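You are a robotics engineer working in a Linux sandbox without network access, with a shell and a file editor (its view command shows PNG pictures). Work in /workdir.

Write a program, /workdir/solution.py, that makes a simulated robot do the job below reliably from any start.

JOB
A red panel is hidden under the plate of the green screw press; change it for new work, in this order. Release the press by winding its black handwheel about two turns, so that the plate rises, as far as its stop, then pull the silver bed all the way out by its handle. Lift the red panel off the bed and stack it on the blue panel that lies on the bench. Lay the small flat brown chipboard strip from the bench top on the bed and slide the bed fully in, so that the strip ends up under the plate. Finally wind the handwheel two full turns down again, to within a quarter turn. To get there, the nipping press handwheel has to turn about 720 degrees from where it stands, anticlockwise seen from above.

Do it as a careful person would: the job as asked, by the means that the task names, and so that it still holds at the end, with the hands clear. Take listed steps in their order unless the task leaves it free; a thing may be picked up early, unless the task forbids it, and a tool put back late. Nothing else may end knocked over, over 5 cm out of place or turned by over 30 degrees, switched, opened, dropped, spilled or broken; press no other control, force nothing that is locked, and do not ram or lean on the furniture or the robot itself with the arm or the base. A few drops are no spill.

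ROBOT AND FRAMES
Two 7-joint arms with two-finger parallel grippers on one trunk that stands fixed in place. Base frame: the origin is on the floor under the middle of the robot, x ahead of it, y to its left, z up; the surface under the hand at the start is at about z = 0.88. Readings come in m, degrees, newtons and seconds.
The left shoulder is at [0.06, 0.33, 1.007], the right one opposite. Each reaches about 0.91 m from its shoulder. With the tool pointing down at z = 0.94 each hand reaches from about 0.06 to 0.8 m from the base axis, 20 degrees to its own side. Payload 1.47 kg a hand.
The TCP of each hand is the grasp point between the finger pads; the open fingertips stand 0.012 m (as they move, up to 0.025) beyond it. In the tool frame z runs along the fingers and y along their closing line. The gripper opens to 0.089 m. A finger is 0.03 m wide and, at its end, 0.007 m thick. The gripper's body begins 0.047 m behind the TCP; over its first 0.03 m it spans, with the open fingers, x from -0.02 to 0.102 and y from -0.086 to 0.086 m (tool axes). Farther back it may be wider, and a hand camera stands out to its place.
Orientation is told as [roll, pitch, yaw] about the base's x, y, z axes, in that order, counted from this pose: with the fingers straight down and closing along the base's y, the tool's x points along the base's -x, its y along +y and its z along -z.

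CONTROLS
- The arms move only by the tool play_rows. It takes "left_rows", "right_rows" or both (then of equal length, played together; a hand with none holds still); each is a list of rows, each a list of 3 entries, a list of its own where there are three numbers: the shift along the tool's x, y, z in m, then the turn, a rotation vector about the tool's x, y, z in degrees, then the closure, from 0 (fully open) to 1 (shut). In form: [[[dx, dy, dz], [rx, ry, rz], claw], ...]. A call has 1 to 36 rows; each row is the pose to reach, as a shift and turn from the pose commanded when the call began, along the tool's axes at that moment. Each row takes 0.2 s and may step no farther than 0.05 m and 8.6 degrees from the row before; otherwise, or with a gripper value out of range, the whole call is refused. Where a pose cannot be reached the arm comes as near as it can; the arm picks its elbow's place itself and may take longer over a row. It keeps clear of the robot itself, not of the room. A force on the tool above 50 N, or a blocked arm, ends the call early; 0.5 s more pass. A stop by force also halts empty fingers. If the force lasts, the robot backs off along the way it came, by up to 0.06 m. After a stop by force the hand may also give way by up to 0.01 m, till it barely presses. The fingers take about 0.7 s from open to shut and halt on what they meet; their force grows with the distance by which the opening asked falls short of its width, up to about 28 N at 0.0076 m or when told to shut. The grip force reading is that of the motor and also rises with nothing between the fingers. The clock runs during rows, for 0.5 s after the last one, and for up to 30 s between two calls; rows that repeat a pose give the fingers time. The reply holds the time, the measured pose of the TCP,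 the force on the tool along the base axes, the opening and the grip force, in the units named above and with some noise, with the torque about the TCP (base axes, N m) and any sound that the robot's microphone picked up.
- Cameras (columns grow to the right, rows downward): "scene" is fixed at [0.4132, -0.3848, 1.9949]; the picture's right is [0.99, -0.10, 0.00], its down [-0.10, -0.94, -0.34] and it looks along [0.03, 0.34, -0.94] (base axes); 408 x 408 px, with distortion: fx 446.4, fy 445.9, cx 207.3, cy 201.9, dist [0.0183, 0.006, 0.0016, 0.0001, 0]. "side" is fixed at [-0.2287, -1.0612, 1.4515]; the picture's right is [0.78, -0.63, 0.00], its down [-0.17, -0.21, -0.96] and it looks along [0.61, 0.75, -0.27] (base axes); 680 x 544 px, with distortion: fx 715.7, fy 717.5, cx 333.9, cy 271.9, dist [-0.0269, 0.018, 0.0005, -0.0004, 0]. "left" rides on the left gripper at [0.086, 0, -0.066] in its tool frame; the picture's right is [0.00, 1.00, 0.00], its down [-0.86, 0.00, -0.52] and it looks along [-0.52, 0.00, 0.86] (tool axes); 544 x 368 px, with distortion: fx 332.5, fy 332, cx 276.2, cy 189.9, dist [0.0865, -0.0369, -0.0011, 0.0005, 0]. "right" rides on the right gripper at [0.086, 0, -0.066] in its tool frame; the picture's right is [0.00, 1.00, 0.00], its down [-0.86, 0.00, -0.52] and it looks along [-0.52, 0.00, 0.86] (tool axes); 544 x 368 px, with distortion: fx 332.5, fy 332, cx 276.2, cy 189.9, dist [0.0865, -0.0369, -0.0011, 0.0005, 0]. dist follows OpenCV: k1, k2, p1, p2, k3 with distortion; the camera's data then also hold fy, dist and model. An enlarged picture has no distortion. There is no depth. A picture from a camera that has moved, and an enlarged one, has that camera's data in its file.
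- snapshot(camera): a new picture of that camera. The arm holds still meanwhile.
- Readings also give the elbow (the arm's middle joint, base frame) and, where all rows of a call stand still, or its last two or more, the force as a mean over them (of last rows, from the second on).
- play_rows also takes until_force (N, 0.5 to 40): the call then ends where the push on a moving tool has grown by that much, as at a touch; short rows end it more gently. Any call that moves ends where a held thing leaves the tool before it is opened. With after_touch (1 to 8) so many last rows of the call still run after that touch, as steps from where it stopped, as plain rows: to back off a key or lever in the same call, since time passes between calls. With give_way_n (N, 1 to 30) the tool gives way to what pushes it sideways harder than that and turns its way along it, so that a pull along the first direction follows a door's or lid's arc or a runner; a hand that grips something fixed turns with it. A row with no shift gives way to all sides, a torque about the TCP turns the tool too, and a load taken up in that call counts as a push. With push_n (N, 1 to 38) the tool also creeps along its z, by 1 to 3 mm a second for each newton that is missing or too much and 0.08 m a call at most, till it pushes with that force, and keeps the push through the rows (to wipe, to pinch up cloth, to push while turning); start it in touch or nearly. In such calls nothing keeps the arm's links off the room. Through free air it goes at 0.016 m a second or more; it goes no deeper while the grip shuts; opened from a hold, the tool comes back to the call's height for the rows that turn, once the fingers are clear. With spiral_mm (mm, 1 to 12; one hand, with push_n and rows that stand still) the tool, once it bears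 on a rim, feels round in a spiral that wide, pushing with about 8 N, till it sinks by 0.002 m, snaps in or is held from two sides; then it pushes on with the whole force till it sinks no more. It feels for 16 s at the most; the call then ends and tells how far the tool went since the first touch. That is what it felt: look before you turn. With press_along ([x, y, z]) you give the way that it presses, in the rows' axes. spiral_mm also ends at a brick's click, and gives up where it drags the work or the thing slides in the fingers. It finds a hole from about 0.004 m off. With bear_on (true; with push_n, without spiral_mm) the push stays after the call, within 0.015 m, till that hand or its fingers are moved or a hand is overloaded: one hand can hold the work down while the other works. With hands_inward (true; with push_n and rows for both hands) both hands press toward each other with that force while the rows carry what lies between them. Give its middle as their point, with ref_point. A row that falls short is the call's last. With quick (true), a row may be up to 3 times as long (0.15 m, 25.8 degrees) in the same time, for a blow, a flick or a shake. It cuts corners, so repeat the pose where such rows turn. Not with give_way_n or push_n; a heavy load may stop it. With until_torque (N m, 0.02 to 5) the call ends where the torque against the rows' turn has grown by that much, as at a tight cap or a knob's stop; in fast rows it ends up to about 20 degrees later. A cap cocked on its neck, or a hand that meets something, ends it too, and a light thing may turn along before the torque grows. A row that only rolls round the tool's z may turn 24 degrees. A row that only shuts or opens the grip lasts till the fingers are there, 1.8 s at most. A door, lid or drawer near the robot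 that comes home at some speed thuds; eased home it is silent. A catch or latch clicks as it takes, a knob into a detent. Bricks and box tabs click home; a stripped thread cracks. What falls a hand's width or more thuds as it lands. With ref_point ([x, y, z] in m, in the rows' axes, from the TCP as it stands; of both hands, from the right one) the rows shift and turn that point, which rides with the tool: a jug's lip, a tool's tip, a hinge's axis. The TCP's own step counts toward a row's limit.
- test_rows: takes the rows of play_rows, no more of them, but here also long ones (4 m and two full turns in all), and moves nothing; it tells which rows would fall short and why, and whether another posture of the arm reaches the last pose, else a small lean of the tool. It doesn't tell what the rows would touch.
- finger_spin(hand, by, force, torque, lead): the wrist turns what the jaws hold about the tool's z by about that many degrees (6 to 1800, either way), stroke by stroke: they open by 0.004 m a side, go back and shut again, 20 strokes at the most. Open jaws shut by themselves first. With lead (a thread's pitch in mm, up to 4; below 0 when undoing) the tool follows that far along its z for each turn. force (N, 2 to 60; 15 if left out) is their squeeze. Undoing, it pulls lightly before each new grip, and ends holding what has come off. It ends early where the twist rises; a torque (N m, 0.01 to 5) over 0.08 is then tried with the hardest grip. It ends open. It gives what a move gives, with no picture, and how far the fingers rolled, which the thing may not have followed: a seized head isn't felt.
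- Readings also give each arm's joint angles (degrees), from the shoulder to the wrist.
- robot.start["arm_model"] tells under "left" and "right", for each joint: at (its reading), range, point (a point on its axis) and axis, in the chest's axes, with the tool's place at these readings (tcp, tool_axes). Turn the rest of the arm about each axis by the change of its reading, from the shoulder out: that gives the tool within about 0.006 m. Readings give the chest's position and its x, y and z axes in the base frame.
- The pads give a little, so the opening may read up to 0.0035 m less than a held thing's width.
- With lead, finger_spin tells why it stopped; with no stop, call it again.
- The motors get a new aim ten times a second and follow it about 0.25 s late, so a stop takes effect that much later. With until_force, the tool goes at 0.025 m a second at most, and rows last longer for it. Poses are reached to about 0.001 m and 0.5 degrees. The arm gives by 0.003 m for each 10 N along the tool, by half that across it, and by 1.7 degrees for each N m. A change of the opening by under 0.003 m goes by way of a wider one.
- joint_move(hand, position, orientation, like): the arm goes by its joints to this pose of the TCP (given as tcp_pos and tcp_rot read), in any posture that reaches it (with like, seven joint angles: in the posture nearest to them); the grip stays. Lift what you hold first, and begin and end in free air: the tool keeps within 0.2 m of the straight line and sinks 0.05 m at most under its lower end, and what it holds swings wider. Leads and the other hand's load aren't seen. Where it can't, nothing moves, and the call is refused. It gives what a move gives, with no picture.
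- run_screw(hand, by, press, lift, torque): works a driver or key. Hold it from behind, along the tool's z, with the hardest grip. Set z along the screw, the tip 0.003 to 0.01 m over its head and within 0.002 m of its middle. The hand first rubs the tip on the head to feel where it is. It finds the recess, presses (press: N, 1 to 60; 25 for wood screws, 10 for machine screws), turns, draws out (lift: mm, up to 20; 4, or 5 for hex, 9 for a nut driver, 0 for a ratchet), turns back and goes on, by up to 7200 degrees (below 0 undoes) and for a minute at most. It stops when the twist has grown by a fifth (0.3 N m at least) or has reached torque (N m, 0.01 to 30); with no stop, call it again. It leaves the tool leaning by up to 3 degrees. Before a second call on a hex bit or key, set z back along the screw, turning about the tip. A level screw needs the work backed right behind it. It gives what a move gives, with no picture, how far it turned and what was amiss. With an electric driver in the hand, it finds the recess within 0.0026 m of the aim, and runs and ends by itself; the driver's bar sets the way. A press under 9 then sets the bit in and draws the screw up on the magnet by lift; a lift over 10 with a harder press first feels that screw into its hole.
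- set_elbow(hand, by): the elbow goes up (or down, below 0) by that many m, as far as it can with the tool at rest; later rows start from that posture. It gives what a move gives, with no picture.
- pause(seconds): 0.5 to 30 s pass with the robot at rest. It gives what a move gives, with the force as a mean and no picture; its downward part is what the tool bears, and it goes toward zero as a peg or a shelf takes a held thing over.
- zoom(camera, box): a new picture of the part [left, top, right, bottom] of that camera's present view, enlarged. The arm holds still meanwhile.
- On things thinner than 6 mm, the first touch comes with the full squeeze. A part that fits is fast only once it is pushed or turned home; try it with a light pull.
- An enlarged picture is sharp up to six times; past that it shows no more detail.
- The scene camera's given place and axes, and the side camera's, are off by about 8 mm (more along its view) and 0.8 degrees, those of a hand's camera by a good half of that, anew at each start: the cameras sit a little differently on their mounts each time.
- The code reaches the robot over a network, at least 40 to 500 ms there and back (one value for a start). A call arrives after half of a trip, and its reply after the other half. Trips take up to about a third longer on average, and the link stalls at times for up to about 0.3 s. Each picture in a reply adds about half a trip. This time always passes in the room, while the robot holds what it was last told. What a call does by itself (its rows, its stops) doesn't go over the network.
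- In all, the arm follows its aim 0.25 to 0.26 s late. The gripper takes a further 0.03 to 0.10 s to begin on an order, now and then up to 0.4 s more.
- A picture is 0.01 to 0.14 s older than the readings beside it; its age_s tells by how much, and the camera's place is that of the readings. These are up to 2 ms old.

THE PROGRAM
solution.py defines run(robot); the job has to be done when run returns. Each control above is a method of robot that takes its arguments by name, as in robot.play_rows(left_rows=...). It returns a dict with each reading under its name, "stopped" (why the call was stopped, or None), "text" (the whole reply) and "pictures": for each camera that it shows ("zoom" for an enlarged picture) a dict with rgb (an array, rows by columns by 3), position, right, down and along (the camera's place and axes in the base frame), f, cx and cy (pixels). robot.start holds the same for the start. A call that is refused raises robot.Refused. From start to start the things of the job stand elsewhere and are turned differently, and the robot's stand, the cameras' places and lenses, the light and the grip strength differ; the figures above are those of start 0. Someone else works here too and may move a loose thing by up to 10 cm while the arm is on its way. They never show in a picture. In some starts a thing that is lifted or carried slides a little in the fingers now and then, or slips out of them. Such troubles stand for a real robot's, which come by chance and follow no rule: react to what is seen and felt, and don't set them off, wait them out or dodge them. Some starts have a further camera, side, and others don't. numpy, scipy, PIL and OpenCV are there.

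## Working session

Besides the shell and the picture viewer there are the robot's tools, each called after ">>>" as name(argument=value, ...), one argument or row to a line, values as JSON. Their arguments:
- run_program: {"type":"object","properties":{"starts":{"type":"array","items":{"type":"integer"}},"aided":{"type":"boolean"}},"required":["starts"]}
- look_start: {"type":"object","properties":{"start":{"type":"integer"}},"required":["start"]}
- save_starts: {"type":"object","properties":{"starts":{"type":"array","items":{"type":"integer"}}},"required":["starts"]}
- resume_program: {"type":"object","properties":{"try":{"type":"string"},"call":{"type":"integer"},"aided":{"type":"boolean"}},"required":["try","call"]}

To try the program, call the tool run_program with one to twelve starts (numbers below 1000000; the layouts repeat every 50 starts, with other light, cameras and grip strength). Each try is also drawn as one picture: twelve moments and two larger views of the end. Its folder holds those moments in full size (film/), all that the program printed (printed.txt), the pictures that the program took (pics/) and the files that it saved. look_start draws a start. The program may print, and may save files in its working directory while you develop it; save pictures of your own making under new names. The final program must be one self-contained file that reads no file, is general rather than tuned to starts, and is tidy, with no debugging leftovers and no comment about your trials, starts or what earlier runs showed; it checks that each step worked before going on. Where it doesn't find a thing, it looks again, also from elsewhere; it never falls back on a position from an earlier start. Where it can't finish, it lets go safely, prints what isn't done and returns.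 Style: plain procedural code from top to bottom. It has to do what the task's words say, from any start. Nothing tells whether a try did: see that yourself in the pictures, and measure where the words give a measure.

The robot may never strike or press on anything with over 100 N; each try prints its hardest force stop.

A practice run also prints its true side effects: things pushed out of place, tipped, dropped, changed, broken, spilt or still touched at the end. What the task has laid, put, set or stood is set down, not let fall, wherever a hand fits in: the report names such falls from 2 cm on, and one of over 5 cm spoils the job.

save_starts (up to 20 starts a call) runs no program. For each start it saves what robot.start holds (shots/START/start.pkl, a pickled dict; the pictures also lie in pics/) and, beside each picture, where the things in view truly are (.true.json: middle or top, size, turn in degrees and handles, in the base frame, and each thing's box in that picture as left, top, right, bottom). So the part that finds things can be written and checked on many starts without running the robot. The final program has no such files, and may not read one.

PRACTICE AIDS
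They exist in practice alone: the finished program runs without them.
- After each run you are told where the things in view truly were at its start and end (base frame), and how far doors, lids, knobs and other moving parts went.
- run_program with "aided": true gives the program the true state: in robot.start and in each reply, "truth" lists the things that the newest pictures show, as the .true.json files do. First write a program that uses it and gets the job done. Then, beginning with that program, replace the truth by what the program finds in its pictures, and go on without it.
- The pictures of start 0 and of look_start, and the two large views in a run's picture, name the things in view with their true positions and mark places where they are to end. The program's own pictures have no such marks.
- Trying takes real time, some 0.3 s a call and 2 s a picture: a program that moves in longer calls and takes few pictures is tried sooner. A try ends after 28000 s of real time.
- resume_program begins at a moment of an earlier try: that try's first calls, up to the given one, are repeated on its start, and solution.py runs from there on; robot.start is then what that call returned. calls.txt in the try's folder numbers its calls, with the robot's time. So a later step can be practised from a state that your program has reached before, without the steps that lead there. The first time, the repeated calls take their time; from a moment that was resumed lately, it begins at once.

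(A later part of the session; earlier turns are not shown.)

```bash
cd /workdir && cat p3_find.py p5_room.py p8_run.py
```

```text
# ---------------------------------------------------------------- finding things

SEEN_FAINTLY, SEEN_PLAINLY, SEEN_BEYOND_DOUBT = 0.4, 0.55, 0.8


def ramp(value, zero, one):
    return np.clip((value - zero) / (one - zero), 0, 1)


def mean_of_seen(values, axis=0, otherwise=np.nan):
    values = np.asarray(values)
    count = np.isfinite(values).sum(axis)
    return np.where(count > 0, np.nansum(values, axis) / np.maximum(count, 1), otherwise)


def on_press(along, across, height, press=None):
    """Points given in the press's own axes, in the base frame."""
    x, y, yaw = known["press"] if press is None else press
    along, across, height = (np.asarray(value, float)[..., None] for value in (along, across, height))
    return np.array([x, y, known["bench"]]) + along * heading(yaw) + across * heading(yaw + 90) + height * UP


def press_axes(points):
    """The inverse of on_press: along, across and height of points of the base frame."""
    return np.moveaxis((points - on_press(0, 0, 0)) @ about(UP, known["press"][2]), -1, 0)


def over_bed(points, margin=0.0):
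    along, across, _ = press_axes(points)
    return (along > BED_FRONT - known["pulled"] - margin) & (np.abs(across) < BED_HALF_WIDTH + margin)


def black_tube(views, middles, directions, radius, margin):
    """How well a black tube runs through these points: black inside its silhouette, something else outside."""
    scores = []
    for view in views:
        sideways = np.cross(directions, middles - view["position"])
        sideways /= np.linalg.norm(sideways, axis=-1, keepdims=True)
        edges = []
        for sign in (-1, 1):
            inner = np.log(colours(view, middles + sign * (radius - margin) * sideways) + 15)
            outer = np.log(colours(view, middles + sign * (radius + margin) * sideways) + 15)
            tint = np.abs(inner[..., 0] - inner[..., 1]) + np.maximum(inner[..., 1] - inner[..., 2], 0)
            black = ramp(inner[..., 1], np.log(165), np.log(115)) * ramp(tint, 0.2, 0.08)
            step = outer - inner
            edges.append(black * np.tanh(np.maximum(step.mean(-1), 0) + 2 * np.ptp(step, axis=-1)))
        scores.append(np.sqrt(edges[0] * edges[1]))
    return np.nansum(scores, (0, -1)) / np.maximum(np.isfinite(scores).sum((0, -1)), middles.shape[-2])


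def wheel_score(views, centres, margin=0.003):
    outward = np.array([heading(angle) for angle in range(0, 360, 10)])
    return black_tube(views, centres[..., None, :] + WHEEL_RADIUS * outward, np.cross(UP, outward), 0.0085, margin)


def handle_score(views, press, pulled):
    along = np.r_[np.full(9, HANDLE_BAR), np.tile(HANDLE_BAR + np.array([0.012, 0.018, 0.024]), 2)]
    across = np.r_[np.linspace(-0.033, 0.033, 9), np.repeat([-HANDLE_HALF_WIDTH, HANDLE_HALF_WIDTH], 3)]
    directions = np.array([heading(press[2] + 90)] * 9 + [heading(press[2])] * 6)
    return black_tube(views, on_press(along - pulled, across, BED_HEIGHT, press), directions, 0.005, 0.003)


def polish(score, guess, steps):
    """The top of `score` near `guess`."""
    simplex = np.vstack([guess, guess + np.diag(steps)])
    best = minimize(lambda values: -score(values), guess, method="Nelder-Mead",
                    options=dict(initial_simplex=simplex, xatol=1e-4, fatol=1e-4, maxfev=250))
    return best.x, -best.fun


def find_press(views):
    """The place of the press's screw and its turn (x, y, yaw), from its handwheel and the bed's handle."""
    centres = plane_grid((0.55, -0.4), (0.95, 0.4), known["bench"] + WHEEL_HEIGHT, 0.007).reshape(-1, 3)
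    centre = centres[wheel_score(views, centres, 0.005).argmax()]
    place, _ = polish(lambda xy: wheel_score(views, np.r_[xy, centre[2]]), centre[:2], [0.004, 0.004])
    yaw = max(np.arange(-40, 40, 0.5), key=lambda trial: handle_score(views, (*place, trial), 0.0))

    def scores(values):
        return wheel_score(views, np.r_[values[:2], centre[2]]), handle_score(views, values * [1, 1, 200], 0.0)

    values, _ = polish(lambda trial: sum(scores(trial)), np.r_[place, yaw / 200], [0.002] * 3)
    return values * [1, 1, 200] if min(scores(values)) > 0.25 else None


def find_bed(views):
    """How far the bed is pulled out."""
    places = np.arange(-0.01, BED_TRAVEL + 0.01, 0.001)
    scores = [handle_score(views, known["press"], pulled) for pulled in places]
    return places[np.argmax(scores)] if max(scores) > 0.3 else None


def find_peg(view):
    """The angle of the wheel's wooden peg, anticlockwise from the press's front."""
    angles = np.arange(-180.0, 180.0)
    turns = np.radians(angles)[:, None]
    line = on_press(-WHEEL_RADIUS * np.cos(turns), -WHEEL_RADIUS * np.sin(turns),
                    WHEEL_HEIGHT + np.linspace(0.02, 0.085, 12))
    sideways = np.cross(line - view["position"], UP)
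    sideways /= np.linalg.norm(sideways, axis=-1, keepdims=True)

    def brown(offset):
        red, green, blue = np.moveaxis(np.log(colours(view, line + offset * sideways) + 5), -1, 0)
        yellowness = (green - blue) / (np.abs(red - green) + 0.05)
        return np.nan_to_num(ramp(red - green, 0.24, 0.36) * ramp(yellowness, 0.3, 0.5))

    scores = (brown(-0.007) + brown(0) + brown(0.007) - brown(-0.015) - brown(0.015)).mean(1) / 3
    scores = np.convolve(np.r_[scores[-3:], scores, scores[:3]], np.ones(7) / 7, "valid")
    return angles[scores.argmax()] if scores.max() > 0.4 else None


def likeness(kind, view, grid, strict=False):
    """How much each point of a plane looks like that thing, from 0 to 1; NaN where that cannot be told.

    Chipboard is greyer than the bench's wood; `strict` tells it also from wood that is worn grey.
    """
    rgb = np.log(colours(view, grid) + 5)
    under_bed = known["bench"] + BED_HEIGHT - grid[..., 2:]
    if under_bed.max() > 0 and kind != "wood":
        sight = view["position"] - grid
        rgb[over_bed(grid + sight * under_bed / sight[..., 2:], 0.005)] = np.nan
    red, green, blue = np.moveaxis(rgb, -1, 0)
    reddish = ramp(red - green, 0.28, 0.5) * ramp((green - blue) / (np.abs(red - green) + 0.05), 0.55, 0.35)
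    if kind == "red":
        return reddish
    if kind == "blue":
        return np.where(reddish > 0.3, np.nan, ramp(blue - red, 0.06, 0.26))
    red, green, blue = np.moveaxis(rgb - wood_colour(view), -1, 0)
    greyness = blue - (red + green) / 2
    if kind == "wood":
        return ramp(np.abs(greyness), 0.25, 0.19) * ramp(np.abs(red - green), 0.16, 0.1) * ramp(green, -1.0, -0.8)
    grey_enough = ramp(greyness, 0.12, 0.18) if strict else ramp(greyness, 0.04, 0.145)
    alike = grey_enough * ramp(greyness, 0.29, 0.22) * ramp(red - green, -0.16, -0.11)
    return np.where(np.maximum(red, blue) < -0.75, np.nan, alike)


def outline(size, spacing):
    """Points round a rectangle about the origin, and the outward direction at each."""
    points, outward = [], []
    for axis in (0, 1):
        count = int(size[1 - axis] / spacing)
        for sign in (-1, 1):
            for along in (np.arange(count) + 0.5) / count - 0.5:
                points.append(np.roll([sign * size[axis] / 2, along * size[1 - axis]], axis))
                outward.append(np.roll([sign, 0.0], axis))
    return np.array(points), np.array(outward)


def fit_flat(kind, size, views, middle, yaw, slope, strict=False):
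    """Fit the thing's outline near a guess: its middle, its yaw, how clear its edges are and the share of them seen."""
    reach = np.hypot(*size[:2]) / 2 + 0.025
    grid = plane_grid(middle[:2] - reach, middle[:2] + reach, middle[2], 0.001, slope)
    alike = mean_of_seen([likeness(kind, view, grid, strict) for view in views])
    points, outward = outline(size, 0.004)

    def edges(values, depths):
        """The step in likeness across the outline; `values` are x, y, yaw / 1000 and the blur that widens it."""
        turn = about(UP, values[2] * 1000)[:2, :2]
        samples = []
        for depth in np.r_[-depths, depths] + values[3]:
            cells = (values[:2] + (points + depth * outward) @ turn.T - grid[0, 0, :2]) * 1000
            samples.append(map_coordinates(alike, cells.T, order=1, cval=np.nan))
        return np.mean(samples[:len(depths)], 0) - np.mean(samples[len(depths):], 0)

    values = np.r_[middle[:2], yaw / 1000, 0.0]
    for depths in (np.array([0.002, 0.005, 0.008]), np.array([0.001, 0.002, 0.003])):
        values, _ = polish(lambda trial: np.nan_to_num(edges(trial, depths)).mean() - (trial[3] / (0.1 * size[1])) ** 2,
                           values, [0.002, 0.002, 0.003, -0.001])
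    contrast = edges(values, np.array([0.003, 0.004]))
    sides = [contrast[outward @ way > 0.5] for way in ([1, 0], [-1, 0], [0, 1], [0, -1])]
    weakest = min([np.nanmean(side) for side in sides if np.isfinite(side).mean() > 0.3], default=0)
    return dict(middle=np.r_[values[:2], middle[2]], yaw=wrap(values[2] * 1000, 180), size=size, slope=slope,
                clear=np.sqrt(max(weakest, 0) * max(mean_of_seen(contrast, otherwise=0), 0)),
                share=np.isfinite(contrast).mean())


def find_flat(kind, views, floor, near=None, within=0.16, slope=(0.0, 0.0)):
    """A flat oblong thing that lies at the height `floor`; its `middle` is that of its top face."""
    size, cell = (STRIP, 0.002) if kind == "strip" else (PANEL, 0.004)
    low, high = ((0.12, -0.7), (0.78, 0.7)) if near is None else (near[:2] - within - 0.1, near[:2] + within + 0.1)
    grid = plane_grid(low, high, floor + size[2], cell, slope)
    alike = mean_of_seen([likeness(kind, view, grid) for view in views]).astype(np.float32)
    inside_map, outside_map = np.nan_to_num(alike, nan=0.3), np.nan_to_num(alike, nan=0.15)
    reach = int(np.hypot(*size[:2]) / 2 / cell) + 5
    offsets = np.stack(np.mgrid[-reach:reach + 1, -reach:reach + 1], -1) * cell
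    yaws, scores = np.arange(0, 180, 7.5), []
    for yaw in yaws:
        beyond = (np.abs(offsets @ about(UP, yaw)[:2, :2]) - np.array(size[:2]) / 2).max(-1)
        inner, outer = beyond < -0.5 * cell, (beyond > 0.5 * cell) & (beyond < 4 * cell)
        scores.append(cv2.filter2D(inside_map, -1, np.float32(inner / inner.sum()))
                      - cv2.filter2D(outside_map, -1, np.float32(outer / outer.sum())))
    best, best_yaw = np.max(scores, 0), yaws[np.argmax(scores, 0)]
    if near is not None:
        best[np.linalg.norm(grid[..., :2] - near[:2], axis=-1) > within] = 0
    fits = []
    for _ in range(6):
        index = np.unravel_index(best.argmax(), best.shape)
        if best[index] < 0.2 or any(certainty(fit) > SEEN_BEYOND_DOUBT for fit in fits):
            break
        fits.append(fit_flat(kind, size, views, grid[index], best_yaw[index], slope))
        if kind == "strip" and certainty(fits[-1]) < SEEN_BEYOND_DOUBT:
            fits.append(fit_flat(kind, size, views, fits[-1]["middle"], fits[-1]["yaw"], slope, strict=True))
        best[np.linalg.norm(grid - grid[index], axis=-1) < size[0] / 2] = 0
    return best_fit([fit for fit in fits if certainty(fit) > SEEN_FAINTLY and fit["share"] > 0.4])


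def certainty(fit):
    return fit["clear"] * np.sqrt(fit["share"])


def best_fit(fits):
    return max(filter(None, fits), key=certainty, default=None)


def find_lying(kind, views):
    """One of the loose things of the job, be it on the bench, on a panel or on the bed."""
    thing = find_flat(kind, views, known["bench"])
    beneath = {"blue": [], "red": ["blue"], "strip": ["blue", "red"]}[kind]
    tops = [panel["middle"][2] for panel in map(known.get, beneath)
            if thing and panel and not on_bed(panel) and beyond(thing["middle"], panel) < 0]
    if tops:
        thing = find_flat(kind, views, max(tops), thing["middle"], 0.03)
    laid = find_flat(kind, views, known["bench"] + BED_HEIGHT, on_press(-known["pulled"], 0, 0))
    return best_fit([thing, laid if laid and over_bed(laid["middle"]) else None])


def floor_of(thing):
    return thing["middle"][2] - thing["size"][2]


def on_bed(thing):
    return floor_of(thing) > known["bench"] + BED_HEIGHT / 2


def find_again(kind, views, thing):
    """The thing once more, from close by; None where it is no longer about where it was."""
    return find_flat(kind, views, floor_of(thing), thing["middle"], 0.015, thing["slope"])


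def bare_room(views):
    """A function that tells how far points on the bench are from anything that is not bare wood."""
    cell = 0.005
    grid = plane_grid((0.1, -0.75), (0.8, 0.75), known["bench"], cell)
    covered = np.uint8(np.nan_to_num([likeness("wood", view, grid) for view in views]).max(0) < 0.5)
    room = cell * cv2.distanceTransform(1 - cv2.morphologyEx(covered, cv2.MORPH_OPEN, np.ones((4, 4))), cv2.DIST_L2, 3)
    return lambda points: map_coordinates(room, ((np.atleast_2d(points) - grid[0, 0]) / cell).T[:2], order=1)


# ---------------------------------------------------------------- room for the hands

def fingertip(width):
    """How far the fingertips stand beyond the TCP at this opening."""
    return np.sqrt(0.055 ** 2 - (width / 2 - 0.009) ** 2) - 0.030


def hand_points(pose, width):
    """Points all over the outside of a hand: fingers, knuckles, body, wrist and camera."""
    half = width / 2
    slices = [(0, 0.015, half + 0.007, fingertip(width)), (0, 0.016, half + 0.012, 0.005),
              (0, 0.018, half + 0.024, -0.015), (0, 0.02, half + 0.04, -0.035), (0, 0.02, half + 0.04, -0.07),
              (-0.01, 0.05, 0.05, -0.11), (0, 0.04, 0.04, -0.16), (0, 0.04, 0.04, -0.21), (0, 0.045, 0.045, -0.26),
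              (0.084, 0.02, 0.02, -0.047), (0.084, 0.02, 0.02, -0.09)]
    points = [[x + i * half_x, j * half_y, z]
              for x, half_x, half_y, z in slices for i in (-1, 0, 1) for j in (-1, 0, 1)]
    return pose[0] + np.array(points) @ pose[1].T


def edge_points(thing):
    """Points round the lower edge of a flat thing."""
    points = outline(thing["size"], 0.01)[0]
    return thing["middle"] + np.c_[points, np.full(len(points), -thing["size"][2])] @ about(UP, thing["yaw"]).T


def beyond(points, thing):
    """How far each point lies outside the thing's outline, seen from above; below 0 inside it."""
    local = ((points - thing["middle"]) @ about(UP, thing["yaw"]))[..., :2]
    return (np.abs(local) - np.array(thing["size"][:2]) / 2).max(-1)


def press_room(points, pulled):
    """The least distance of these points from the press, with its bed `pulled` out, and from what stands beside it."""
    along, across, height = press_axes(points)
    blocks = [(BED_FRONT - pulled, BED_HALF_WIDTH, BED_HEIGHT),
              (HANDLE_BAR - pulled - 0.006, HANDLE_HALF_WIDTH + 0.006, BED_HEIGHT + 0.006),
              (BED_FRONT, np.inf, BASE_HEIGHT), (-PLATE_HALF[0], np.inf, PLATE_HEIGHT), (-0.04, np.inf, np.inf)]
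    gaps = [[front - along, np.abs(across) - half_width, height - top] for front, half_width, top in blocks]
    gaps.append([HANDLE_BAR - 0.006 - along, np.abs(across - NEIGHBOUR_ACROSS) - HANDLE_HALF_WIDTH - 0.006,
                 height - BED_HEIGHT - 0.006])
    gaps.append([NEIGHBOUR_CORNER[0] - along, NEIGHBOUR_CORNER[1] - across, 0 * height])
    gaps.append([np.hypot(along, across) - WHEEL_RADIUS - 0.012, WHEEL_HEIGHT - 0.01 - height, 0 * height])
    return np.linalg.norm(np.maximum(gaps, 0), axis=1).min()


def at_ease(poses):
    """Whether the arms reach these poses with bent elbows and wrists, clear of each other."""
    limbs = []
    for hand, pose in poses.items():
        joints = solve_arm(hand, pose)
        if joints is None or joints[3] < 48 or joints[5] < 18 or abs(joints[6]) > 135:
            return False
        points = arm_frames(hand, joints)[2][[1, 3, 5, 6]]
        limbs.append(np.linspace(points[:-1], points[1:], 6).reshape(-1, 3))
    return len(limbs) == 1 or np.linalg.norm(limbs[0][:, None] - limbs[1], axis=-1).min() > 0.15


def carry_stages(start, goal, turn, pulled, low, hands_at):
    """The way of a carried thing, as (middle, degrees turned), from just over `start` to just over `goal`.

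    It comes straight away from the press, is turned where there is room, and goes straight in again. It keeps `low`
    over the bench and rises only to cross the bed. `hands_at` gives the points of the hands at a stage.
    """
    def at_height(middle, height):
        return np.r_[middle[:2], known["bench"] + height + start["size"][2]]

    high = BED_HEIGHT + 0.013
    legs = []
    for thing in (start, goal):
        leg = []
        for back in np.arange(0, 0.2, 0.015):
            leg.append(at_height(thing["middle"] - back * heading(known["press"][2]), high if on_bed(thing) else low))
            if press_axes(leg[-1])[0] < -0.25 and (on_bed(thing) or press_room(
                    edge_points(dict(thing, middle=leg[-1])), pulled) > 0.012):
                break
        legs.append(leg)
    count = int(max(np.linalg.norm(legs[0][-1] - legs[1][-1]) / 0.015, abs(turn) / 3)) + 3
    places, turns = np.linspace(legs[0][-1], legs[1][-1], count), np.linspace(0, turn, count)
    blocked = []
    for place, turned in zip(places, turns):
        middle = at_height(place, low)
        body = edge_points(dict(start, middle=middle, yaw=start["yaw"] + turned))
        blocked.append(press_room(np.vstack([body, hands_at(middle, turned)]), pulled) < 0.012)
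    heights = np.where(np.convolve(blocked, np.ones(3), "same") > 0, high, low + 0.008)
    return ([(middle, 0.0) for middle in legs[0]] + list(zip(map(at_height, places, heights), turns))
            + [(middle, turn) for middle in legs[1][::-1]])


def free_places(size, others):
    """Places on the bare front of the bench for a thing of this size, clear of the press and of `others`."""
    for along in np.arange(-0.44, -0.26, 0.025):
        for across in np.arange(-0.5, 0.51, 0.025):
            middle = on_press(along, across, size[2])
            if known["bare_room"](middle)[0] > size[1] / 2 + 0.012 and all(
                    beyond(middle, known[kind]) > size[1] / 2 + 0.03 for kind in others if kind in known):
                yield middle


# ---------------------------------------------------------------- the job

def let_go():
    """Open both hands where they are, draw them back and bring them to rest."""
    settle()
    for hand in HANDS:
        pose, width = known["aim"][hand], min(opening(hand) + 0.02, FULL_OPENING)
        play({hand: [(*pose, width)] * 3 + [drawn_back(pose, 0.06)]}, step=0.005, until_force=15)
    settle()
    rest()


def open_press():
    wind(720, to_stop=True)
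    known["open at"] = known["wound"]


def pull_bed_out():
    seek("blue", "strip")
    clear_strip()
    slide_bed(BED_TRAVEL)


def push_bed_in():
    """Slide the bed home, and make sure that the strip has gone under the plate with it."""
    for _ in range(3):
        slide_bed(0.0)
        strip = seek()["strip"]
        if strip is None or certainty(strip) < SEEN_PLAINLY:
            return
        if np.linalg.norm(strip["middle"] - on_press(-0.1, 0, 0)) > 0.25:
            return
        if on_bed(strip) and press_axes(edge_points(strip))[0].min() > -PLATE_HALF[0]:
            return
        lay_strip()
    raise Trouble("the strip does not go under the plate")


def close_press():
    wind(known["open at"] - 720, to_stop=False)


def check_stack():
    """Look at the stack once more, and put it right where it has been shifted meanwhile."""
    red = seek("red")["red"]
    if red is None or not is_stacked(red, known["blue"], 0.02) or stray_blue() > 0.2:
        stack_red()
    rest()


def run(robot):
    wake(robot)
    steps = [("find the press", survey),
             ("wind the plate up to its stop", open_press),
             ("pull the bed out", pull_bed_out),
             ("stack the red panel on the blue one", stack_red),
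             ("lay the strip on the bed", lay_strip),
             ("slide the bed in", push_bed_in),
             ("wind the handwheel two turns down", close_press),
             ("see that the red panel is still on the blue one", check_stack)]
    setbacks = 0
    while steps and setbacks < 4:
        try:
            steps[0][1]()
            steps.pop(0)
        except (Trouble, robot.Refused, ValueError) as trouble:
            print("Setback while trying to %s: %s" % (steps[0][0], trouble))
            setbacks += 1
            try:
                let_go()
            except (Trouble, robot.Refused) as trouble:
                print("The hands could not be drawn back: %s" % trouble)
                break
    print("Not done: " + "; ".join(name for name, _ in steps) if steps else "The job is done.")
```

```bash
cd /workdir && cat p4_press.py p6_panel.py
```

```text
# ---------------------------------------------------------------- first look

def rest(hands=HANDS):
    """Raise the hands straight up and take them to their resting places, open; by their joints where need be."""
    routes = {}
    for hand in hands:
        position, axes = known["aim"][hand]
        routes[hand] = [(np.r_[position[:2], max(position[2], known["bench"] + 0.12)], axes),
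                        (*rest_pose(hand), FULL_OPENING)]
    ended = play(routes)
    if ended and min(known["aim"][hand][0][2] for hand in hands) < known["bench"] + 0.1:
        raise Trouble("a hand cannot be raised: " + ended)
    for hand in hands if ended else []:
        repose(hand, rest_pose(hand))
    straighten(hands)


def survey():
    """Look over the bench with both hand cameras, calibrate them, and find the press."""
    pictures = known["robot"].start["pictures"]
    views = [as_view(hand, pictures[hand]) for hand in HANDS if hand in pictures]
    for hand in HANDS:
        repose(hand, rest_pose(hand))
    for hand in HANDS:
        views.append(look(hand))
        balance_white(views[-1])
    first_of_press = len(views)
    for sideways, turned in ((0.0, 0), (0.07, 10), (-0.07, -10)):
        for (x, y, z), yaw, lean in (((0.53, 0.17, 1.31), 12, 62), ((0.46, 0.17, 1.11), 15, 45)):
            travel({hand: [(np.array([x, y * SIDE[hand] + sideways, z]), tool_axes(turned - yaw * SIDE[hand], lean),
                            FULL_OPENING)] for hand in HANDS})
            views += [look(hand) for hand in HANDS]
        if calibrate(views) >= 60:
            known["press"] = find_press(views[first_of_press:])
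            if known["press"] is not None:
                return views
    raise Trouble("the press was not found")


def seek(*kinds):
    """Look over the bench for the loose things, from further places as long as one of `kinds` is not plainly seen."""
    views, found, wanted = [], {}, ("blue", "red", "strip")
    for along, y, height, lean in ((-0.30, 0.21, 0.33, 22), (-0.37, 0.15, 0.24, 25), (-0.30, 0.37, 0.27, 15),
                                   (-0.27, 0.13, 0.20, 15)):
        x, _, z = on_press(along, 0, height)
        travel({hand: [(np.array([x, y * SIDE[hand], z]), tool_axes(0, lean), FULL_OPENING)] for hand in HANDS})
        settle()
        if not views:
            straighten(HANDS)
        views += [look(hand) for hand in HANDS]
        for kind in wanted:
            found[kind] = find_lying(kind, views)
            if found[kind] and (kind in kinds or certainty(found[kind]) > SEEN_PLAINLY):
                known[kind] = found[kind]
        wanted = [kind for kind in kinds if not found[kind] or certainty(found[kind]) <= SEEN_PLAINLY]
        if not wanted:
            break
    known.update(bare_room=bare_room(views), views=views)
    return found


# ---------------------------------------------------------------- the handwheel

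def wheel_hands():
    """The hand that turns the wheel, which is the one from the farther shoulder, and the hand that watches."""
    return HANDS if known["press"][1] < -0.005 else HANDS[::-1]


def rim_pose(angle, clear=0.0):
    """The hand, level, with the rim between its fingers at this angle from the front, or `clear` outside it.

    It points straight at the press, not along its arm, so that the wrist stays well bent all through a stroke.
    """
    side = SIDE[wheel_hands()[0]]
    radius = WHEEL_RADIUS + 0.002 + clear
    position = on_press(-radius * np.cos(np.radians(angle)), -radius * np.sin(np.radians(angle)), WHEEL_HEIGHT)
    yaw = known["press"][2] + 2 * side + 0.1 * angle
    return position, np.column_stack([heading(yaw - 90 * side), -side * UP, heading(yaw)])


def wheel_standby(angle=0.0):
    return shifted(rim_pose(angle, 0.1), 0.04 * UP)


def watch_pose(aside=0.0):
    side = SIDE[wheel_hands()[1]]
    return on_press(-0.25, side * (0.16 + aside), 0.45), tool_axes(known["press"][2] - side * (31 + 150 * aside), 80)


def read_wheel():
    """Bring the count of how far the wheel has been turned up to date, from where its peg is seen."""
    hand = wheel_hands()[1]
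    for aside in (0.0, 0.05, -0.05):
        if np.linalg.norm(known["aim"][hand][0] - watch_pose(aside)[0]) > 0.01:
            travel({hand: [(*watch_pose(aside), FULL_OPENING)]})
        peg = find_peg(look(hand))
        if peg is not None:
            known["wound"] += wrap(peg - known.get("peg", peg))
            known["peg"] = peg
            return
    raise Trouble("the handwheel's peg is not to be seen")


def angle_on_rim(hand):
    offset = on_press(0, 0, 0) - known["aim"][hand][0]
    return wrap(np.degrees(np.arctan2(offset[1], offset[0])) - known["press"][2])


def off_rim(hand):
    """The route by which the hand opens and draws straight out from the wheel."""
    position, axes = known["aim"][hand]
    if np.linalg.norm(position - on_press(0, 0, WHEEL_HEIGHT)) > WHEEL_RADIUS + 0.045:
        return []
    return [(position, axes, 0.045), (rim_pose(angle_on_rim(hand), 0.055)[0], axes)]


def leave_rim(hand):
    travel({hand: off_rim(hand) + [wheel_standby(angle_on_rim(hand)), wheel_standby()]})
    settle()


def take_rim(hand, angle, width):
    route, now = off_rim(hand), angle_on_rim(hand)
    route += [rim_pose(part, 0.055) for part in np.linspace(now, angle, int(abs(angle - now) / 15) + 2)[1:]]
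    route += [rim_pose(angle, 0.025), rim_pose(angle, 0.008), rim_pose(angle), (*rim_pose(angle), width)]
    return play({hand: route}) is None and 0.012 < opening(hand) < 0.024


def feel_for_stop(hand, last):
    """Turn the held wheel slowly on, up to the angle `last`; True where it is held up twice at the same place."""
    set_opening(hand, 0.006)
    while last - angle_on_rim(hand) > 3:
        begun = angle_on_rim(hand)
        ended = play({hand: [rim_pose(angle) for angle in np.arange(begun + 2, last + 0.1, 2.0)]}, until_force=14)
        if not ended or "force" not in ended:
            return False
        if angle_on_rim(hand) - begun < 2.5:
            return True
    return False


def wind(goal, to_stop):
    """Turn the wheel by its rim, stroke by stroke, to `goal` degrees anticlockwise of where it first stood.

    With `to_stop` it is eased against its stop, which is to come at about that angle.
    The strokes keep to the front of the wheel, where the lower finger is clear of the press's crossbar. The grip is
    light, so that the rim can swivel in it, and is made firmer only where the wheel does not follow.
    """
    hand, watcher = wheel_hands()
    way = 1 if to_stop else -1
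    first, last = -40 * way, 40 * way
    rest()
    travel({watcher: [(*watch_pose(), FULL_OPENING)], hand: [(*wheel_standby(), 0.045)]})
    straighten([hand])
    read_wheel()
    at_stop, idle, width = False, 0, 0.0148
    while not (at_stop if to_stop else way * (goal - known["wound"]) < 8):
        before = known["wound"]
        remaining = way * (goal - before)
        if idle == 4 or remaining < -120:
            raise Trouble("the handwheel does not turn as it should")
        start = first
        if abs(wrap(known["peg"] - start)) < 33:
            start = known["peg"] + 33 * way
        span = float(np.clip(remaining - 10 * to_stop, 0, way * (last - start)))
        stroke = 0.0
        if take_rim(hand, start, width):
            angles = start + way * np.linspace(0, span, int(span / 12) + 2)[1:]
            ended = play({hand: [rim_pose(angle) for angle in angles]}) if span > 0 else None
            stroke = way * (angle_on_rim(hand) - start)
            if to_stop and not ended:
                at_stop = feel_for_stop(hand, min(last, start + span + 36))
            if ended or known["reply"][hand + "_joint angles"][5] < 28:
                leave_rim(hand)
                straighten([hand])
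        read_wheel()
        at_stop = at_stop and way * (goal - known["wound"]) < 45
        gained = way * (known["wound"] - before)
        idle = idle + 1 if gained < 4 else 0
        if stroke > 5 and gained < stroke / 2:
            width = max(width - 0.001, 0.011)
    leave_rim(hand)
    read_wheel()
    if abs(goal - known["wound"]) > (120 if to_stop else 30):
        raise Trouble("the handwheel did not stay where it was turned to")
    rest()


# ---------------------------------------------------------------- the bed

def handle_pose(pulled):
    """A hand from above with the bar of the bed's handle between its fingers."""
    yaw = known["press"][2]
    axes = about(heading(yaw + 90), -12) @ tool_axes(yaw + 90)
    return on_press(HANDLE_BAR - pulled, 0, BED_HEIGHT) - 0.009 * axes[:, 2], axes


def read_bed(hand="right"):
    """See how far the bed is out, from over its handle."""
    for aside in (0.0, 0.05, -0.05):
        position, axes = handle_pose(known["pulled"])
        travel({hand: [(position + [-0.04, aside, 0.14], axes, 0.07)]})
        pulled = find_bed([look(hand)])
        if pulled is not None:
            known["pulled"] = pulled
            return pulled
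    raise Trouble("the bed's handle is not to be seen")


def slide_bed(goal, hand="right"):
    """Slide the bed by its handle till it is `goal` out; at either end it is eased against its stop."""
    to_stop = goal in (0.0, BED_TRAVEL)
    rest()
    for _ in range(4):
        pulled = read_bed(hand)
        way = np.sign(goal - pulled) if not to_stop else (1 if goal else -1)
        travel({hand: [(*shifted(handle_pose(pulled), 0.03 * UP), 0.032)]})
        arrived = False
        if not play({hand: [handle_pose(pulled)]}, step=0.005, until_force=8):
            set_opening(hand, 0.0)
            if 0.005 < opening(hand) < 0.016:
                near = goal - way * 0.01 * to_stop
                arrived = way * (near - pulled) <= 0 or not play({hand: [handle_pose(near)]}, step=0.015)
                if arrived and to_stop:
                    arrived = bool(play({hand: [handle_pose(goal + way * 0.012)]}, step=0.001, until_force=14))
        position, axes = known["aim"][hand]
        known["pulled"] = (handle_pose(0)[0] - position) @ heading(known["press"][2])
        travel({hand: [(position, axes, 0.032), (position + 0.04 * UP, axes)]})
        if abs(read_bed(hand) - goal) < 0.005 and arrived:
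            known["pulled"] = goal if to_stop else known["pulled"]
            return
    raise Trouble("the bed does not slide to where it should")



# ---------------------------------------------------------------- the red panel, carried between two hands

EDGE_OPENING = 0.03
EDGE_CLEAR, EDGE_SQUEEZE = 0.006, -0.012


def edge_poses(middle, line, hold, gap, slope=(0.0, 0.0)):
    """Both hands at opposite edges of a panel, each `gap` outside it with the pad of its outer finger.

    `middle` is that of the panel's top face, `line` the heading from the right hand to the left one, and
    `hold` tells the panel's span along that line and how far each hand leans outward.
    """
    poses = {}
    for hand in HANDS:
        outward, camera_side = SIDE[hand] * heading(line), heading(line - 90)
        sin, cos = np.sin(np.radians(hold[hand])), np.cos(np.radians(hold[hand]))
        along = -sin * outward - cos * UP
        height = 0.002 + 0.007 * sin - PANEL[2] + hold["span"] / 2 * outward[:2] @ slope
        contact = middle + (hold["span"] / 2 + gap) * outward + height * UP
        position = contact - EDGE_OPENING / 2 * (cos * outward - sin * UP) - fingertip(EDGE_OPENING) * along
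        poses[hand] = position, np.column_stack([camera_side, np.cross(along, camera_side), along])
    return poses


def line_of(panel, span):
    return (panel["yaw"] + (0 if span == PANEL[0] else 90)) % 180


def edge_hands(middle, line, hold, gap):
    return np.vstack([hand_points(pose, EDGE_OPENING) for pose in edge_poses(middle, line, hold, gap).values()])


def can_hold(panel, hold, pulled):
    """Whether both hands can come down to this panel's edges."""
    line = line_of(panel, hold["span"])
    points = np.vstack([edge_hands(panel["middle"] + rise * UP, line, hold, EDGE_CLEAR) for rise in (0.005, 0.045)])
    return (25 < line < 155 and press_room(points, pulled) > 0.005
            and at_ease(edge_poses(panel["middle"], line, hold, 0)))


def holds(panel):
    """The ways to hold a panel, the most natural first."""
    spans = sorted(PANEL[:2], key=lambda span: abs(line_of(panel, span) - 90))
    return [dict(span=span, left=left, right=right)
            for left, right in ((20, 20), (32, 20), (20, 32), (42, 20)) for span in spans]


def plan_carry(panel, goal, pulled, choices):
    """One of these holds and the stages by which it takes the panel to `goal`, or None."""
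    for hold in choices:
        if can_hold(panel, hold, pulled) and can_hold(goal, hold, pulled):
            line = line_of(panel, hold["span"])

            def hands_at(middle, turned):
                return edge_hands(middle, line + turned, hold, 0)

            low = PANEL[2] + 0.005 + PANEL[0] / 2 * np.hypot(*panel["slope"])
            stages = carry_stages(panel, goal, line_of(goal, hold["span"]) - line, pulled, low, hands_at)
            if press_room(np.vstack([hands_at(*stage) for stage in stages]), pulled) > 0.005 and all(
                    at_ease(edge_poses(middle, line + turned, hold, 0)) for middle, turned in stages[5::6]):
                return dict(hold=hold, stages=stages, goal=goal)
    return None


def plan_parking(panel, goal, pulled, final_hold):
    """A carry to a free place on the bench, from which `final_hold` takes the panel to `goal` with the bed `pulled`."""
    first_holds = [hold for hold in holds(panel) if can_hold(panel, hold, known["pulled"])]
    places = [dict(panel, middle=middle, yaw=yaw) for middle in free_places(PANEL, ("blue", "strip"))
              for yaw in (45, 55, 70, 90, 110, 125, 135)]
    places.sort(key=lambda place: abs(place["middle"][1]) + 0.3 * np.linalg.norm(place["middle"] - goal["middle"])
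                + abs(line_of(place, final_hold["span"]) - 90) / 1000)

    def suits(place):
        points = edge_points(place)
        return (abs(line_of(place, final_hold["span"]) - 90) < 50 and known["bare_room"](points).min() > 0.012
                and press_room(points, known["pulled"]) > 0.02
                and all(beyond(points, known[kind]).min() > 0.025 for kind in ("blue", "strip") if kind in known)
                and can_hold(place, final_hold, pulled)
                and any(can_hold(place, hold, known["pulled"]) for hold in first_holds))

    for place in islice(filter(suits, places if first_holds else []), 10):
        plan = plan_carry(panel, place, known["pulled"], first_holds)
        if plan and plan_carry(place, goal, pulled, [final_hold]):
            return plan
    return None


def is_stacked(red, blue, within):
    return not on_bed(red) and np.linalg.norm((red["middle"] - blue["middle"])[:2]) < within


def next_move(red, blue):
    """What brings the red panel nearer to lying squarely on the blue one: a plan for a carry, or a place for the bed.

    Where the hands cannot lay it squarely they lay it askew; None where that cannot be bettered.
    """
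    stacked = is_stacked(red, blue, 0.012)
    for askew in (0,) if stacked else (0, 15, -15, 30, -30, 45, -45):
        goal = dict(blue, middle=blue["middle"] + PANEL[2] * UP, yaw=blue["yaw"] + askew)
        options = [(pulled, hold) for pulled in (known["pulled"], 0.09, 0.05, 0.025, 0.012, 0.0)
                   if pulled <= known["pulled"] for hold in holds(goal) if can_hold(goal, hold, pulled)]
        for pulled, hold in options:
            plan = plan_carry(red, goal, pulled, [hold])
            if plan and pulled == known["pulled"]:
                return plan
            if plan and not on_bed(red):
                return max(pulled - 0.006, 0.0)
        for pulled, hold in [] if stacked else options[:4]:
            plan = plan_parking(red, goal, pulled, hold)
            if plan:
                return plan
    if not stacked:
        raise Trouble("the hands find no way to bring the red panel onto the blue one")
    return None


def squeezing(line):
    return min(SIDE[hand] * force(hand) @ heading(line) for hand in HANDS)


def both(*stages):
    return {hand: [poses[hand] for poses in stages] for hand in HANDS}


def let_go_of_panel(line):
    """Part the hands along their line and raise them."""
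    apart = {hand: shifted(known["aim"][hand], SIDE[hand] * (EDGE_CLEAR - EDGE_SQUEEZE) * heading(line))
             for hand in HANDS}
    play(both(apart), step=0.005)
    travel(both({hand: shifted(apart[hand], 0.045 * UP) for hand in HANDS}), step=0.02)


def resting(red, margin):
    """The red panel with the height and slope at which the blue one, taken `margin` larger, would hold it up."""
    if on_bed(red):
        return red
    spots = plane_grid(red["middle"][:2] - 0.1, red["middle"][:2] + 0.1, 0.0, 0.003)
    spots = spots[beyond(spots, red) < 0]
    support = known["bench"] + PANEL[2] * (beyond(spots, known["blue"]) < margin)
    levers = np.c_[np.ones(len(spots)), (spots - red["middle"])[:, :2]]
    floor, *slope = linprog([1, 0, 0], -levers, -support, bounds=(None, None)).x
    return dict(red, middle=np.r_[red["middle"][:2], floor + PANEL[2]], slope=slope)


def carry_panel(panel, plan):
    """Take the panel between both hands and set it down at the plan's goal, or earlier where it does not hold."""
    hold = plan["hold"]
    over = edge_poses(panel["middle"] + 0.045 * UP, line_of(panel, hold["span"]), hold, EDGE_CLEAR)
    travel({hand: [(*shifted(over[hand], 0.05 * (UP - heading(known["press"][2]))), EDGE_OPENING), over[hand]]
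            for hand in HANDS}, step=0.03, turn=6)
    settle()
    views = [look(hand) for hand in HANDS]
    panel = best_fit([find_again("red", views, resting(panel, margin)) for margin in (0.0, -0.008, 0.008)])
    plan = panel and plan_carry(panel, plan["goal"], known["pulled"], [hold])
    if not plan:
        return
    line = line_of(panel, hold["span"])
    beside = edge_poses(panel["middle"], line, hold, EDGE_CLEAR, panel["slope"])
    if play(both({hand: shifted(beside[hand], 0.012 * UP) for hand in HANDS}), step=0.005, until_force=6):
        travel(both(over))
        return
    squeezed = edge_poses(panel["middle"], line, hold, EDGE_SQUEEZE, panel["slope"])
    for hand in HANDS:
        if play({hand: [shifted(beside[hand], -0.004 * UP)]}, step=0.002, until_force=3):
            rise = max(known["aim"][hand][0][2] + 0.003 - beside[hand][0][2], -0.001)
            if rise > PANEL[2] - 0.003:
                travel(both(over))
                return
            beside[hand], squeezed[hand] = shifted(beside[hand], rise * UP), shifted(squeezed[hand], rise * UP)
    play(both(beside, squeezed, squeezed, squeezed), step=0.003)
    held = squeezing(line) > 6
    stages = plan["stages"]
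    for part in (stages[:1], stages[1:]):
        if held:
            ended = play(both(*[edge_poses(middle, line + turned, hold, EDGE_SQUEEZE) for middle, turned in part]),
                         step=0.018 if len(part) > 1 else 0.005, turn=3.5)
            held = not ended and squeezing(line + part[-1][1]) > 5
    camera_side = known["aim"]["left"][1][:, 0]
    line = np.degrees(np.arctan2(camera_side[1], camera_side[0])) + 90
    if squeezing(line) > 3:
        sag = np.mean([known["aim"][hand][0] - measured(hand)[0] for hand in HANDS], 0) * [1, 1, 0]
        play(both({hand: shifted(known["aim"][hand], sag) for hand in HANDS}))
        lowest = edge_poses(np.r_[0, 0, known["bench"] + PANEL[2] - 0.004], line, hold, 0)["left"][0][2]
        down = (lowest - known["aim"]["left"][0][2]) * UP
        play(both({hand: shifted(known["aim"][hand], down) for hand in HANDS}), step=0.002, until_force=5)
    let_go_of_panel(line)


def stray_blue():
    """The share of the blue panel that is seen outside the place where it is thought to lie."""
    cell = 0.004
    grid = plane_grid((0.12, -0.7), (0.78, 0.7), known["bench"] + PANEL[2], cell)
    blue = mean_of_seen([likeness("blue", view, grid) for view in known["views"]], otherwise=0) > 0.6
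    outside = beyond(grid, known["blue"])
    return np.sum(blue & (outside > 0.006) & (outside < 0.12)) * cell ** 2 / (PANEL[0] * PANEL[1])


def uncover_blue(red):
    """A carry that takes the red panel off the blue one, so that this can be seen."""
    for hold in holds(red):
        plan = can_hold(red, hold, known["pulled"]) and plan_parking(red, red, known["pulled"], hold)
        if plan:
            return plan
    raise Trouble("there is no free place for the red panel")


def stack_red():
    """Lift the red panel off the bed and stack it squarely on the blue one, by way of the bench where need be."""
    for attempt in range(10):
        found = seek("red")
        if "blue" not in known or (stray_blue() > 0.04 and not found["blue"]):
            found = seek("red", "blue")
        red, blue = found["red"], known.get("blue")
        if red is None or blue is None:
            raise Trouble("the %s panel is not to be seen" % ("blue" if red else "red"))
        if stray_blue() > 0.04 and not on_bed(red) and beyond(edge_points(red), blue).min() < 0:
            move = uncover_blue(red)
        elif is_stacked(red, blue, 0.006 + 0.0015 * attempt) and abs(wrap(red["yaw"] - blue["yaw"], 180)) < 5 + attempt:
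            return
        else:
            move = next_move(red, blue)
        if move is None:
            return
        if isinstance(move, dict):
            carry_panel(red, move)
        else:
            slide_bed(move)
    raise Trouble("the red panel does not come to lie on the blue one")
```

```bash
cd /workdir && cat dev.py e_full.py e_drop.py sum.py lg2.py off.py
```

```text
# ---- dev hooks
import pickle as _pk, time as _tm
_LOG=open('log.txt','w'); _PICS=[]
def log(*a):
    print(*[np.round(x,4).tolist() if isinstance(x,np.ndarray) else (round(float(x),4) if isinstance(x,(float,np.floating)) else x) for x in a],file=_LOG,flush=True)
class Spy:
    def __init__(s,r): s._r=r; s.Refused=r.Refused; s.start=r.start; s.n=0; s.truth={}; s.seen=[]
    def __getattr__(s,name):
        def f(**kw):
            import traceback
            who='>'.join(x.name for x in traceback.extract_stack()[-5:-1] if x.name not in('play','travel','<module>','run','_run_code','_run_module_as_main','g','run_path','_run_module_code'))
            s.n+=1
            try: r=getattr(s._r,name)(**kw)
            except s.Refused as e: log(s.n,who,name,'REFUSED',e); raise
            o={k:v for k,v in kw.items() if not k.endswith('_rows') and k not in('position','orientation','like')}
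            hs=[h for h in HANDS if h+'_rows' in kw or kw.get('hand')==h]
            log(s.n,f"t={r.get('time')}",who,'' if name=='play_rows' else name,o or '',*[f"| {h[0]} n={len(kw.get(h+'_rows',[]))} p={r[h+'_tcp_pos']} F={r.get(h+'_mean force',r[h+'_wrist_force'])} w={r[h+'_gripper_width']} g={r[h+'_grasp_force']} q={[int(x) for x in r[h+'_joint angles']]}".replace(', ',',') for h in hs if h+'_tcp_pos' in r])
            for l in r['text'].split('\n'):
                if not l.startswith(('left_','right_','time','chest','stops so far','picture')) and 'joints allow' not in l and name not in('snapshot','zoom'): log('    >',l[:220])
            if name in('snapshot','zoom'):
                _PICS.append((s.n,who,kw["camera"],r["pictures"],{"truth":r.get("truth",[]),"w":{h:opening(h) for h in HANDS}}))
                for t in r.get("truth",[]):
                    key=("strip" if "offcut" in t["name"] else "panel%.2f"%t["centre"][2]) if ("offcut" in t["name"] or "panel" in t["name"]) and "centre" in t and t["centre"][0]<.67 else None
                    if key and (t["centre"],t.get("yaw")) not in s.seen: s.seen.append((t["centre"],t.get("yaw"))); log("    TRUE",t["name"][:16],t["centre"],t.get("yaw"),t.get("tilt",""))
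                    if "handwheel" in t["name"] and "wheel" in who: log("    true wheel",t["now"],"known before",known.get("wound"))
            for t in r.get('truth',[]): s.truth.setdefault(t['name'],[]).append(t)
            s.last=r
            return r
        return f
def dump(robot):
    ps=[(n,w,c,{k:{**p,'rgb':cv2.imencode('.png',np.ascontiguousarray(p['rgb']))[1]} for k,p in pics.items()},r) for n,w,c,pics,r in _PICS]
    _pk.dump({'start':robot.start,'pics':ps,'known':{k:v for k,v in known.items() if k not in('robot','reply','bare_room','views')}},open('log.pkl','wb'))

def resume(robot,run):
    old=_pk.load(open(f'/workdir/runs/{run}/log.pkl','rb'))['known']
    robot.start=robot.pause(seconds=0.5); robot.start['arm_model']=old['arm_model']
    wake(robot); known.update({k:v for k,v in old.items() if k not in('aim','width')})
def brief(x):
    if isinstance(x,dict): return '{'+' '.join(f'{k}={brief(v)}' for k,v in x.items() if k not in('size','stages'))+'}'
    if isinstance(x,(list,tuple)): return '('+','.join(brief(v) for v in x)+')'
    if isinstance(x,np.ndarray): return str(np.round(x,4).tolist()).replace(' ','') if x.size<5 else 'arr'
    if isinstance(x,(float,np.floating)): return f'{x:.3f}'
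    return str(x)
def spy_on(*names):
    def wrapit(n,f):
        def g(*a,**k):
            t=_tm.process_time(); r=f(*a,**k); log('  ##',n,f'{_tm.process_time()-t:.1f}s ->',brief(r)); return r
        return g
    for n in names: globals()[n]=wrapit(n,globals()[n])
_run=run
def run(robot):
    robot=Spy(robot)
    spy_on('next_move','seek','find_again','stray_blue','squeezing','touch_down','find_bed','calibrate','find_press')
    try: _run(robot)
    finally: dump(robot)
def run(robot):
    robot=Spy(robot); wake(robot)
    spy_on('seek','find_again','touch_down')
    G=globals(); real_route=strip_route; real_touch=touch_down
    def true(word): return [v for k,v in robot.truth.items() if word in k][0][-1]
    def drop(place,yaw):
        strip=seek('strip')['strip']; grip=strip_grip(strip,known['pulled'],hands=['left'])
        def route(strip,grip,_):
            G['touch_down']=lambda *a:0
            turn=wrap(yaw+20*SIDE[grip['hand']],180)-20*SIDE[grip['hand']]-grip['yaw']
            top=known['bench']+BED_HEIGHT+0.017
            return [strip_pose(strip['middle']+.013*UP,grip),strip_pose(np.r_[on_press(-.26,0,0)[:2],top],grip),strip_pose(np.r_[place[:2],top],grip,turn),strip_pose(place,grip,turn)]
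        G['strip_route']=route
        try: carry_strip(strip,grip,place)
        finally: G['strip_route']=real_route; G['touch_down']=real_touch
    try:
        survey(); open_press(); pull_bed_out(); stack_red(); lay_strip()
        rng=np.random.default_rng(int(abs(known['red']['middle'][0])*1e3)+SEED); U=rng.uniform
        dark=[t for k,v in robot.truth.items() if 'panel' in k for t in v if 'centre' in t and abs(t['centre'][1]-known['press'][1]-.22)<.003 and t['centre'][2]<.89]
        high=BED_HEIGHT+.017; low=.038
        for kind in KINDS:
            if kind=='edge': p,yaw=on_press(U(-.28,-.23),U(.1,.125),high),U(65,115)
            if kind=='corner': p,yaw=on_press(U(-.325,-.295),U(.06,.115),high),U(0,180)
            if kind=='handle': p,yaw=on_press(U(-.36,-.315),U(.01,.07),high),U(0,180)
            if kind=='dark':
                a=press_axes(np.array(dark[0]['centre']))[0]-.08 if dark else 0
                if a>-.2: continue
                p,yaw=on_press(a+U(-.025,.012),U(.15,.25),low),U(0,180)
            if kind=='stack':
                E=edge_points(known['red']); E=E[(E[:,0]>.33)&(E[:,1]>-.12)&~over_bed(E,.08)]
                if not len(E): continue
                p=E[rng.integers(len(E))]; p=np.r_[p[:2]+U(-.02,.02,2),known['bench']+low]; yaw=U(0,180)
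            log('=== DROP',kind,press_axes(p),yaw); drop(p,yaw); seek(); t=true('offcut'); n=robot.n
            s=f"{kind} {np.round(press_axes(np.array(t['centre'])),3).tolist()} yaw {wrap(t['yaw']+90,180):.0f} tilt {t.get('tilt')}"
            for attempt in range(2):
                try: lay_strip(); t=true('offcut'); print(s,'-> OK',robot.n-n,'calls',np.round(press_axes(np.array(t['centre'])),3).tolist()); break
                except Trouble as e: print(s,'-> TROUBLE',robot.n-n,e); let_go()
            else: return
    finally: dump(robot)
SEED=0; KINDS=['edge','dark','stack','corner','dark','stack','edge','handle']
# anomalies of a batch: sum.py 020
import sys,glob,re,collections
for f in sorted(glob.glob(f'/workdir/runs/{sys.argv[1]}_*/log.txt')):
    L=open(f).read().split('\n'); c=collections.Counter(); who=''
    for l in L:
        m=re.match(r'(\d+) t=(\S+) (\S+)',l)
        if m:
            who=m.group(3)
            for k,n in(('carry_panel>settle','carry'),('hover>look','hover'),('read_bed>look','bedlook'),('read_wheel>look','wheel'),('seek>settle','seek'),('straighten>repose','straighten')):
                if k in who: c[n]+=1
        if 'REFUSED' in l: c['REFUSED']+=1
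        if l.startswith('    >'):
            w=who.split('>')[-1]
            if 'held thing' in l: c['left@'+w]+=1
            elif 'leant' in l: c['LEANT@'+w]+=1
            elif 'reach' in l: c['REACH@'+w]+=1
            elif 'blocked' in l: c['BLOCKED@'+w]+=1
            elif 'its limit' in l: c['LIMIT@'+w]+=1
            elif 'thud' in l: c['thud@'+w]+=1
            elif 'by as much as was asked' not in l: c['?'+l[6:40]+'@'+w]+=1
    print(f.split('/')[-2],' '.join(f'{k}:{v}' for k,v in c.items()))
import sys,re
L=open(f'runs/{sys.argv[1]}/log.txt').read().split('=== DROP')[int(sys.argv[2])].split('\n'); out=[]
for l in L:
    if 'TRUE chip' in l: out.append('T'+l[26:])
    elif '## seek' in l: m=re.search(r'strip=(\{middle=(\S+) yaw=(\S+) \S+ clear=(\S+) share=(\S+?)\}|None)',l); out.append('seek '+(' '.join(m.groups()[1:]) if m.group(2) else 'None'))
    elif '## find_again' in l: out.append('again '+re.sub(r'slope=\S+|middle=|[{}]','',l.split('->')[1]))
    elif '## touch_down' in l: out.append('touch'+l.split('->')[1])
    elif 'carry_strip>set_opening' in l: out.append('grip '+re.search(r'p=\S+',l).group(0)+re.search(r' w=\S+',l).group(0))
    elif 'draw_out_strip>hover ' in l: out.append('DRAW')
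    elif 'slide_bed>set_opening' in l: out.append('BED')
    elif 'left the tool' in l: out.append('slip')
print(L[0]); print(' | '.join(out).replace('| seek','\nseek')[:int(sys.argv[3])])
# offline helpers
import pickle,glob,sys,time,json
import numpy as np,cv2
np.set_printoptions(precision=4,suppress=True,linewidth=160)
import os
for f in sorted(glob.glob('/workdir/p[0-9]_*.py')): exec(open(f).read())
BENCH_HEIGHT=0.88
CAM=np.array([0.086,0,-0.066])
def fake_reply(h,p,w):
    c=np.column_stack([p['right'],p['down'],p['along']])
    T=np.array([[0,1,0],[-.856,0,-.517],[-.517,0,.856]]).T
    R=c@T.T; pos=p['position']-R@CAM
    known['reply']={h+'_tcp_pos':pos,h+'_tcp_rot':Rotation.from_matrix(R@TOOL_DOWN).as_euler('xyz',degrees=True),h+'_gripper_width':w}
def load(run,cast=(1,1,1),balance=True):
    d=pickle.load(open(f'/workdir/runs/{run}/log.pkl','rb'))
    known.clear(); known.update(mount={'left':np.zeros(6),'right':np.zeros(6)},balance={'left':np.ones(3),'right':np.ones(3)},pulled=0.0,bench=0.88,arm_model=d['start'].get('arm_model'),chest=np.array([0,0,1.007]))
    V=[]
    for h in HANDS:
        if h in d['start'].get('pictures',{}):
            known['reply']=d['start']; V.append(dict(as_view(h,d['start']['pictures'][h]),n=0,who='start',truth=d['start'].get('truth',[])))
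    for n,who,c,pics,r in d['pics']:
        p=dict(list(pics.values())[0]); p['rgb']=np.minimum(cv2.imdecode(p['rgb'],1)*np.array(cast.get(c,1) if isinstance(cast,dict) else cast),255)
        if c in HANDS: fake_reply(c,p,r.get('w',{}).get(c,0.089))
        V.append(dict(as_view(c,p),n=n,who=who,truth=r.get('truth',[])))
        if balance and len(V)<=4: balance_white(V[-1])
    return d,V
def true_things(s):
    T={}
    for f in glob.glob(f'/workdir/shots/{s}/pics/*.true.json'):
        for t in json.load(open(f))['things']:
            if 'handwheel' in t['name']: T['press']=np.array(t['pivot'])
            if 'offcut' in t['name']: T['strip']=(np.array(t['centre']),t['yaw']+90)
            if 'panel' in t['name'] and abs(t['centre'][2]-.885)<.002 and t['centre'][0]<.6: T['blue']=(np.array(t['centre']),t['yaw'])
    return T
def save(name,rgb):
    cv2.imwrite('/workdir/v/'+name,np.clip(np.nan_to_num(rgb),0,255).astype(np.uint8)[...,::-1])
```

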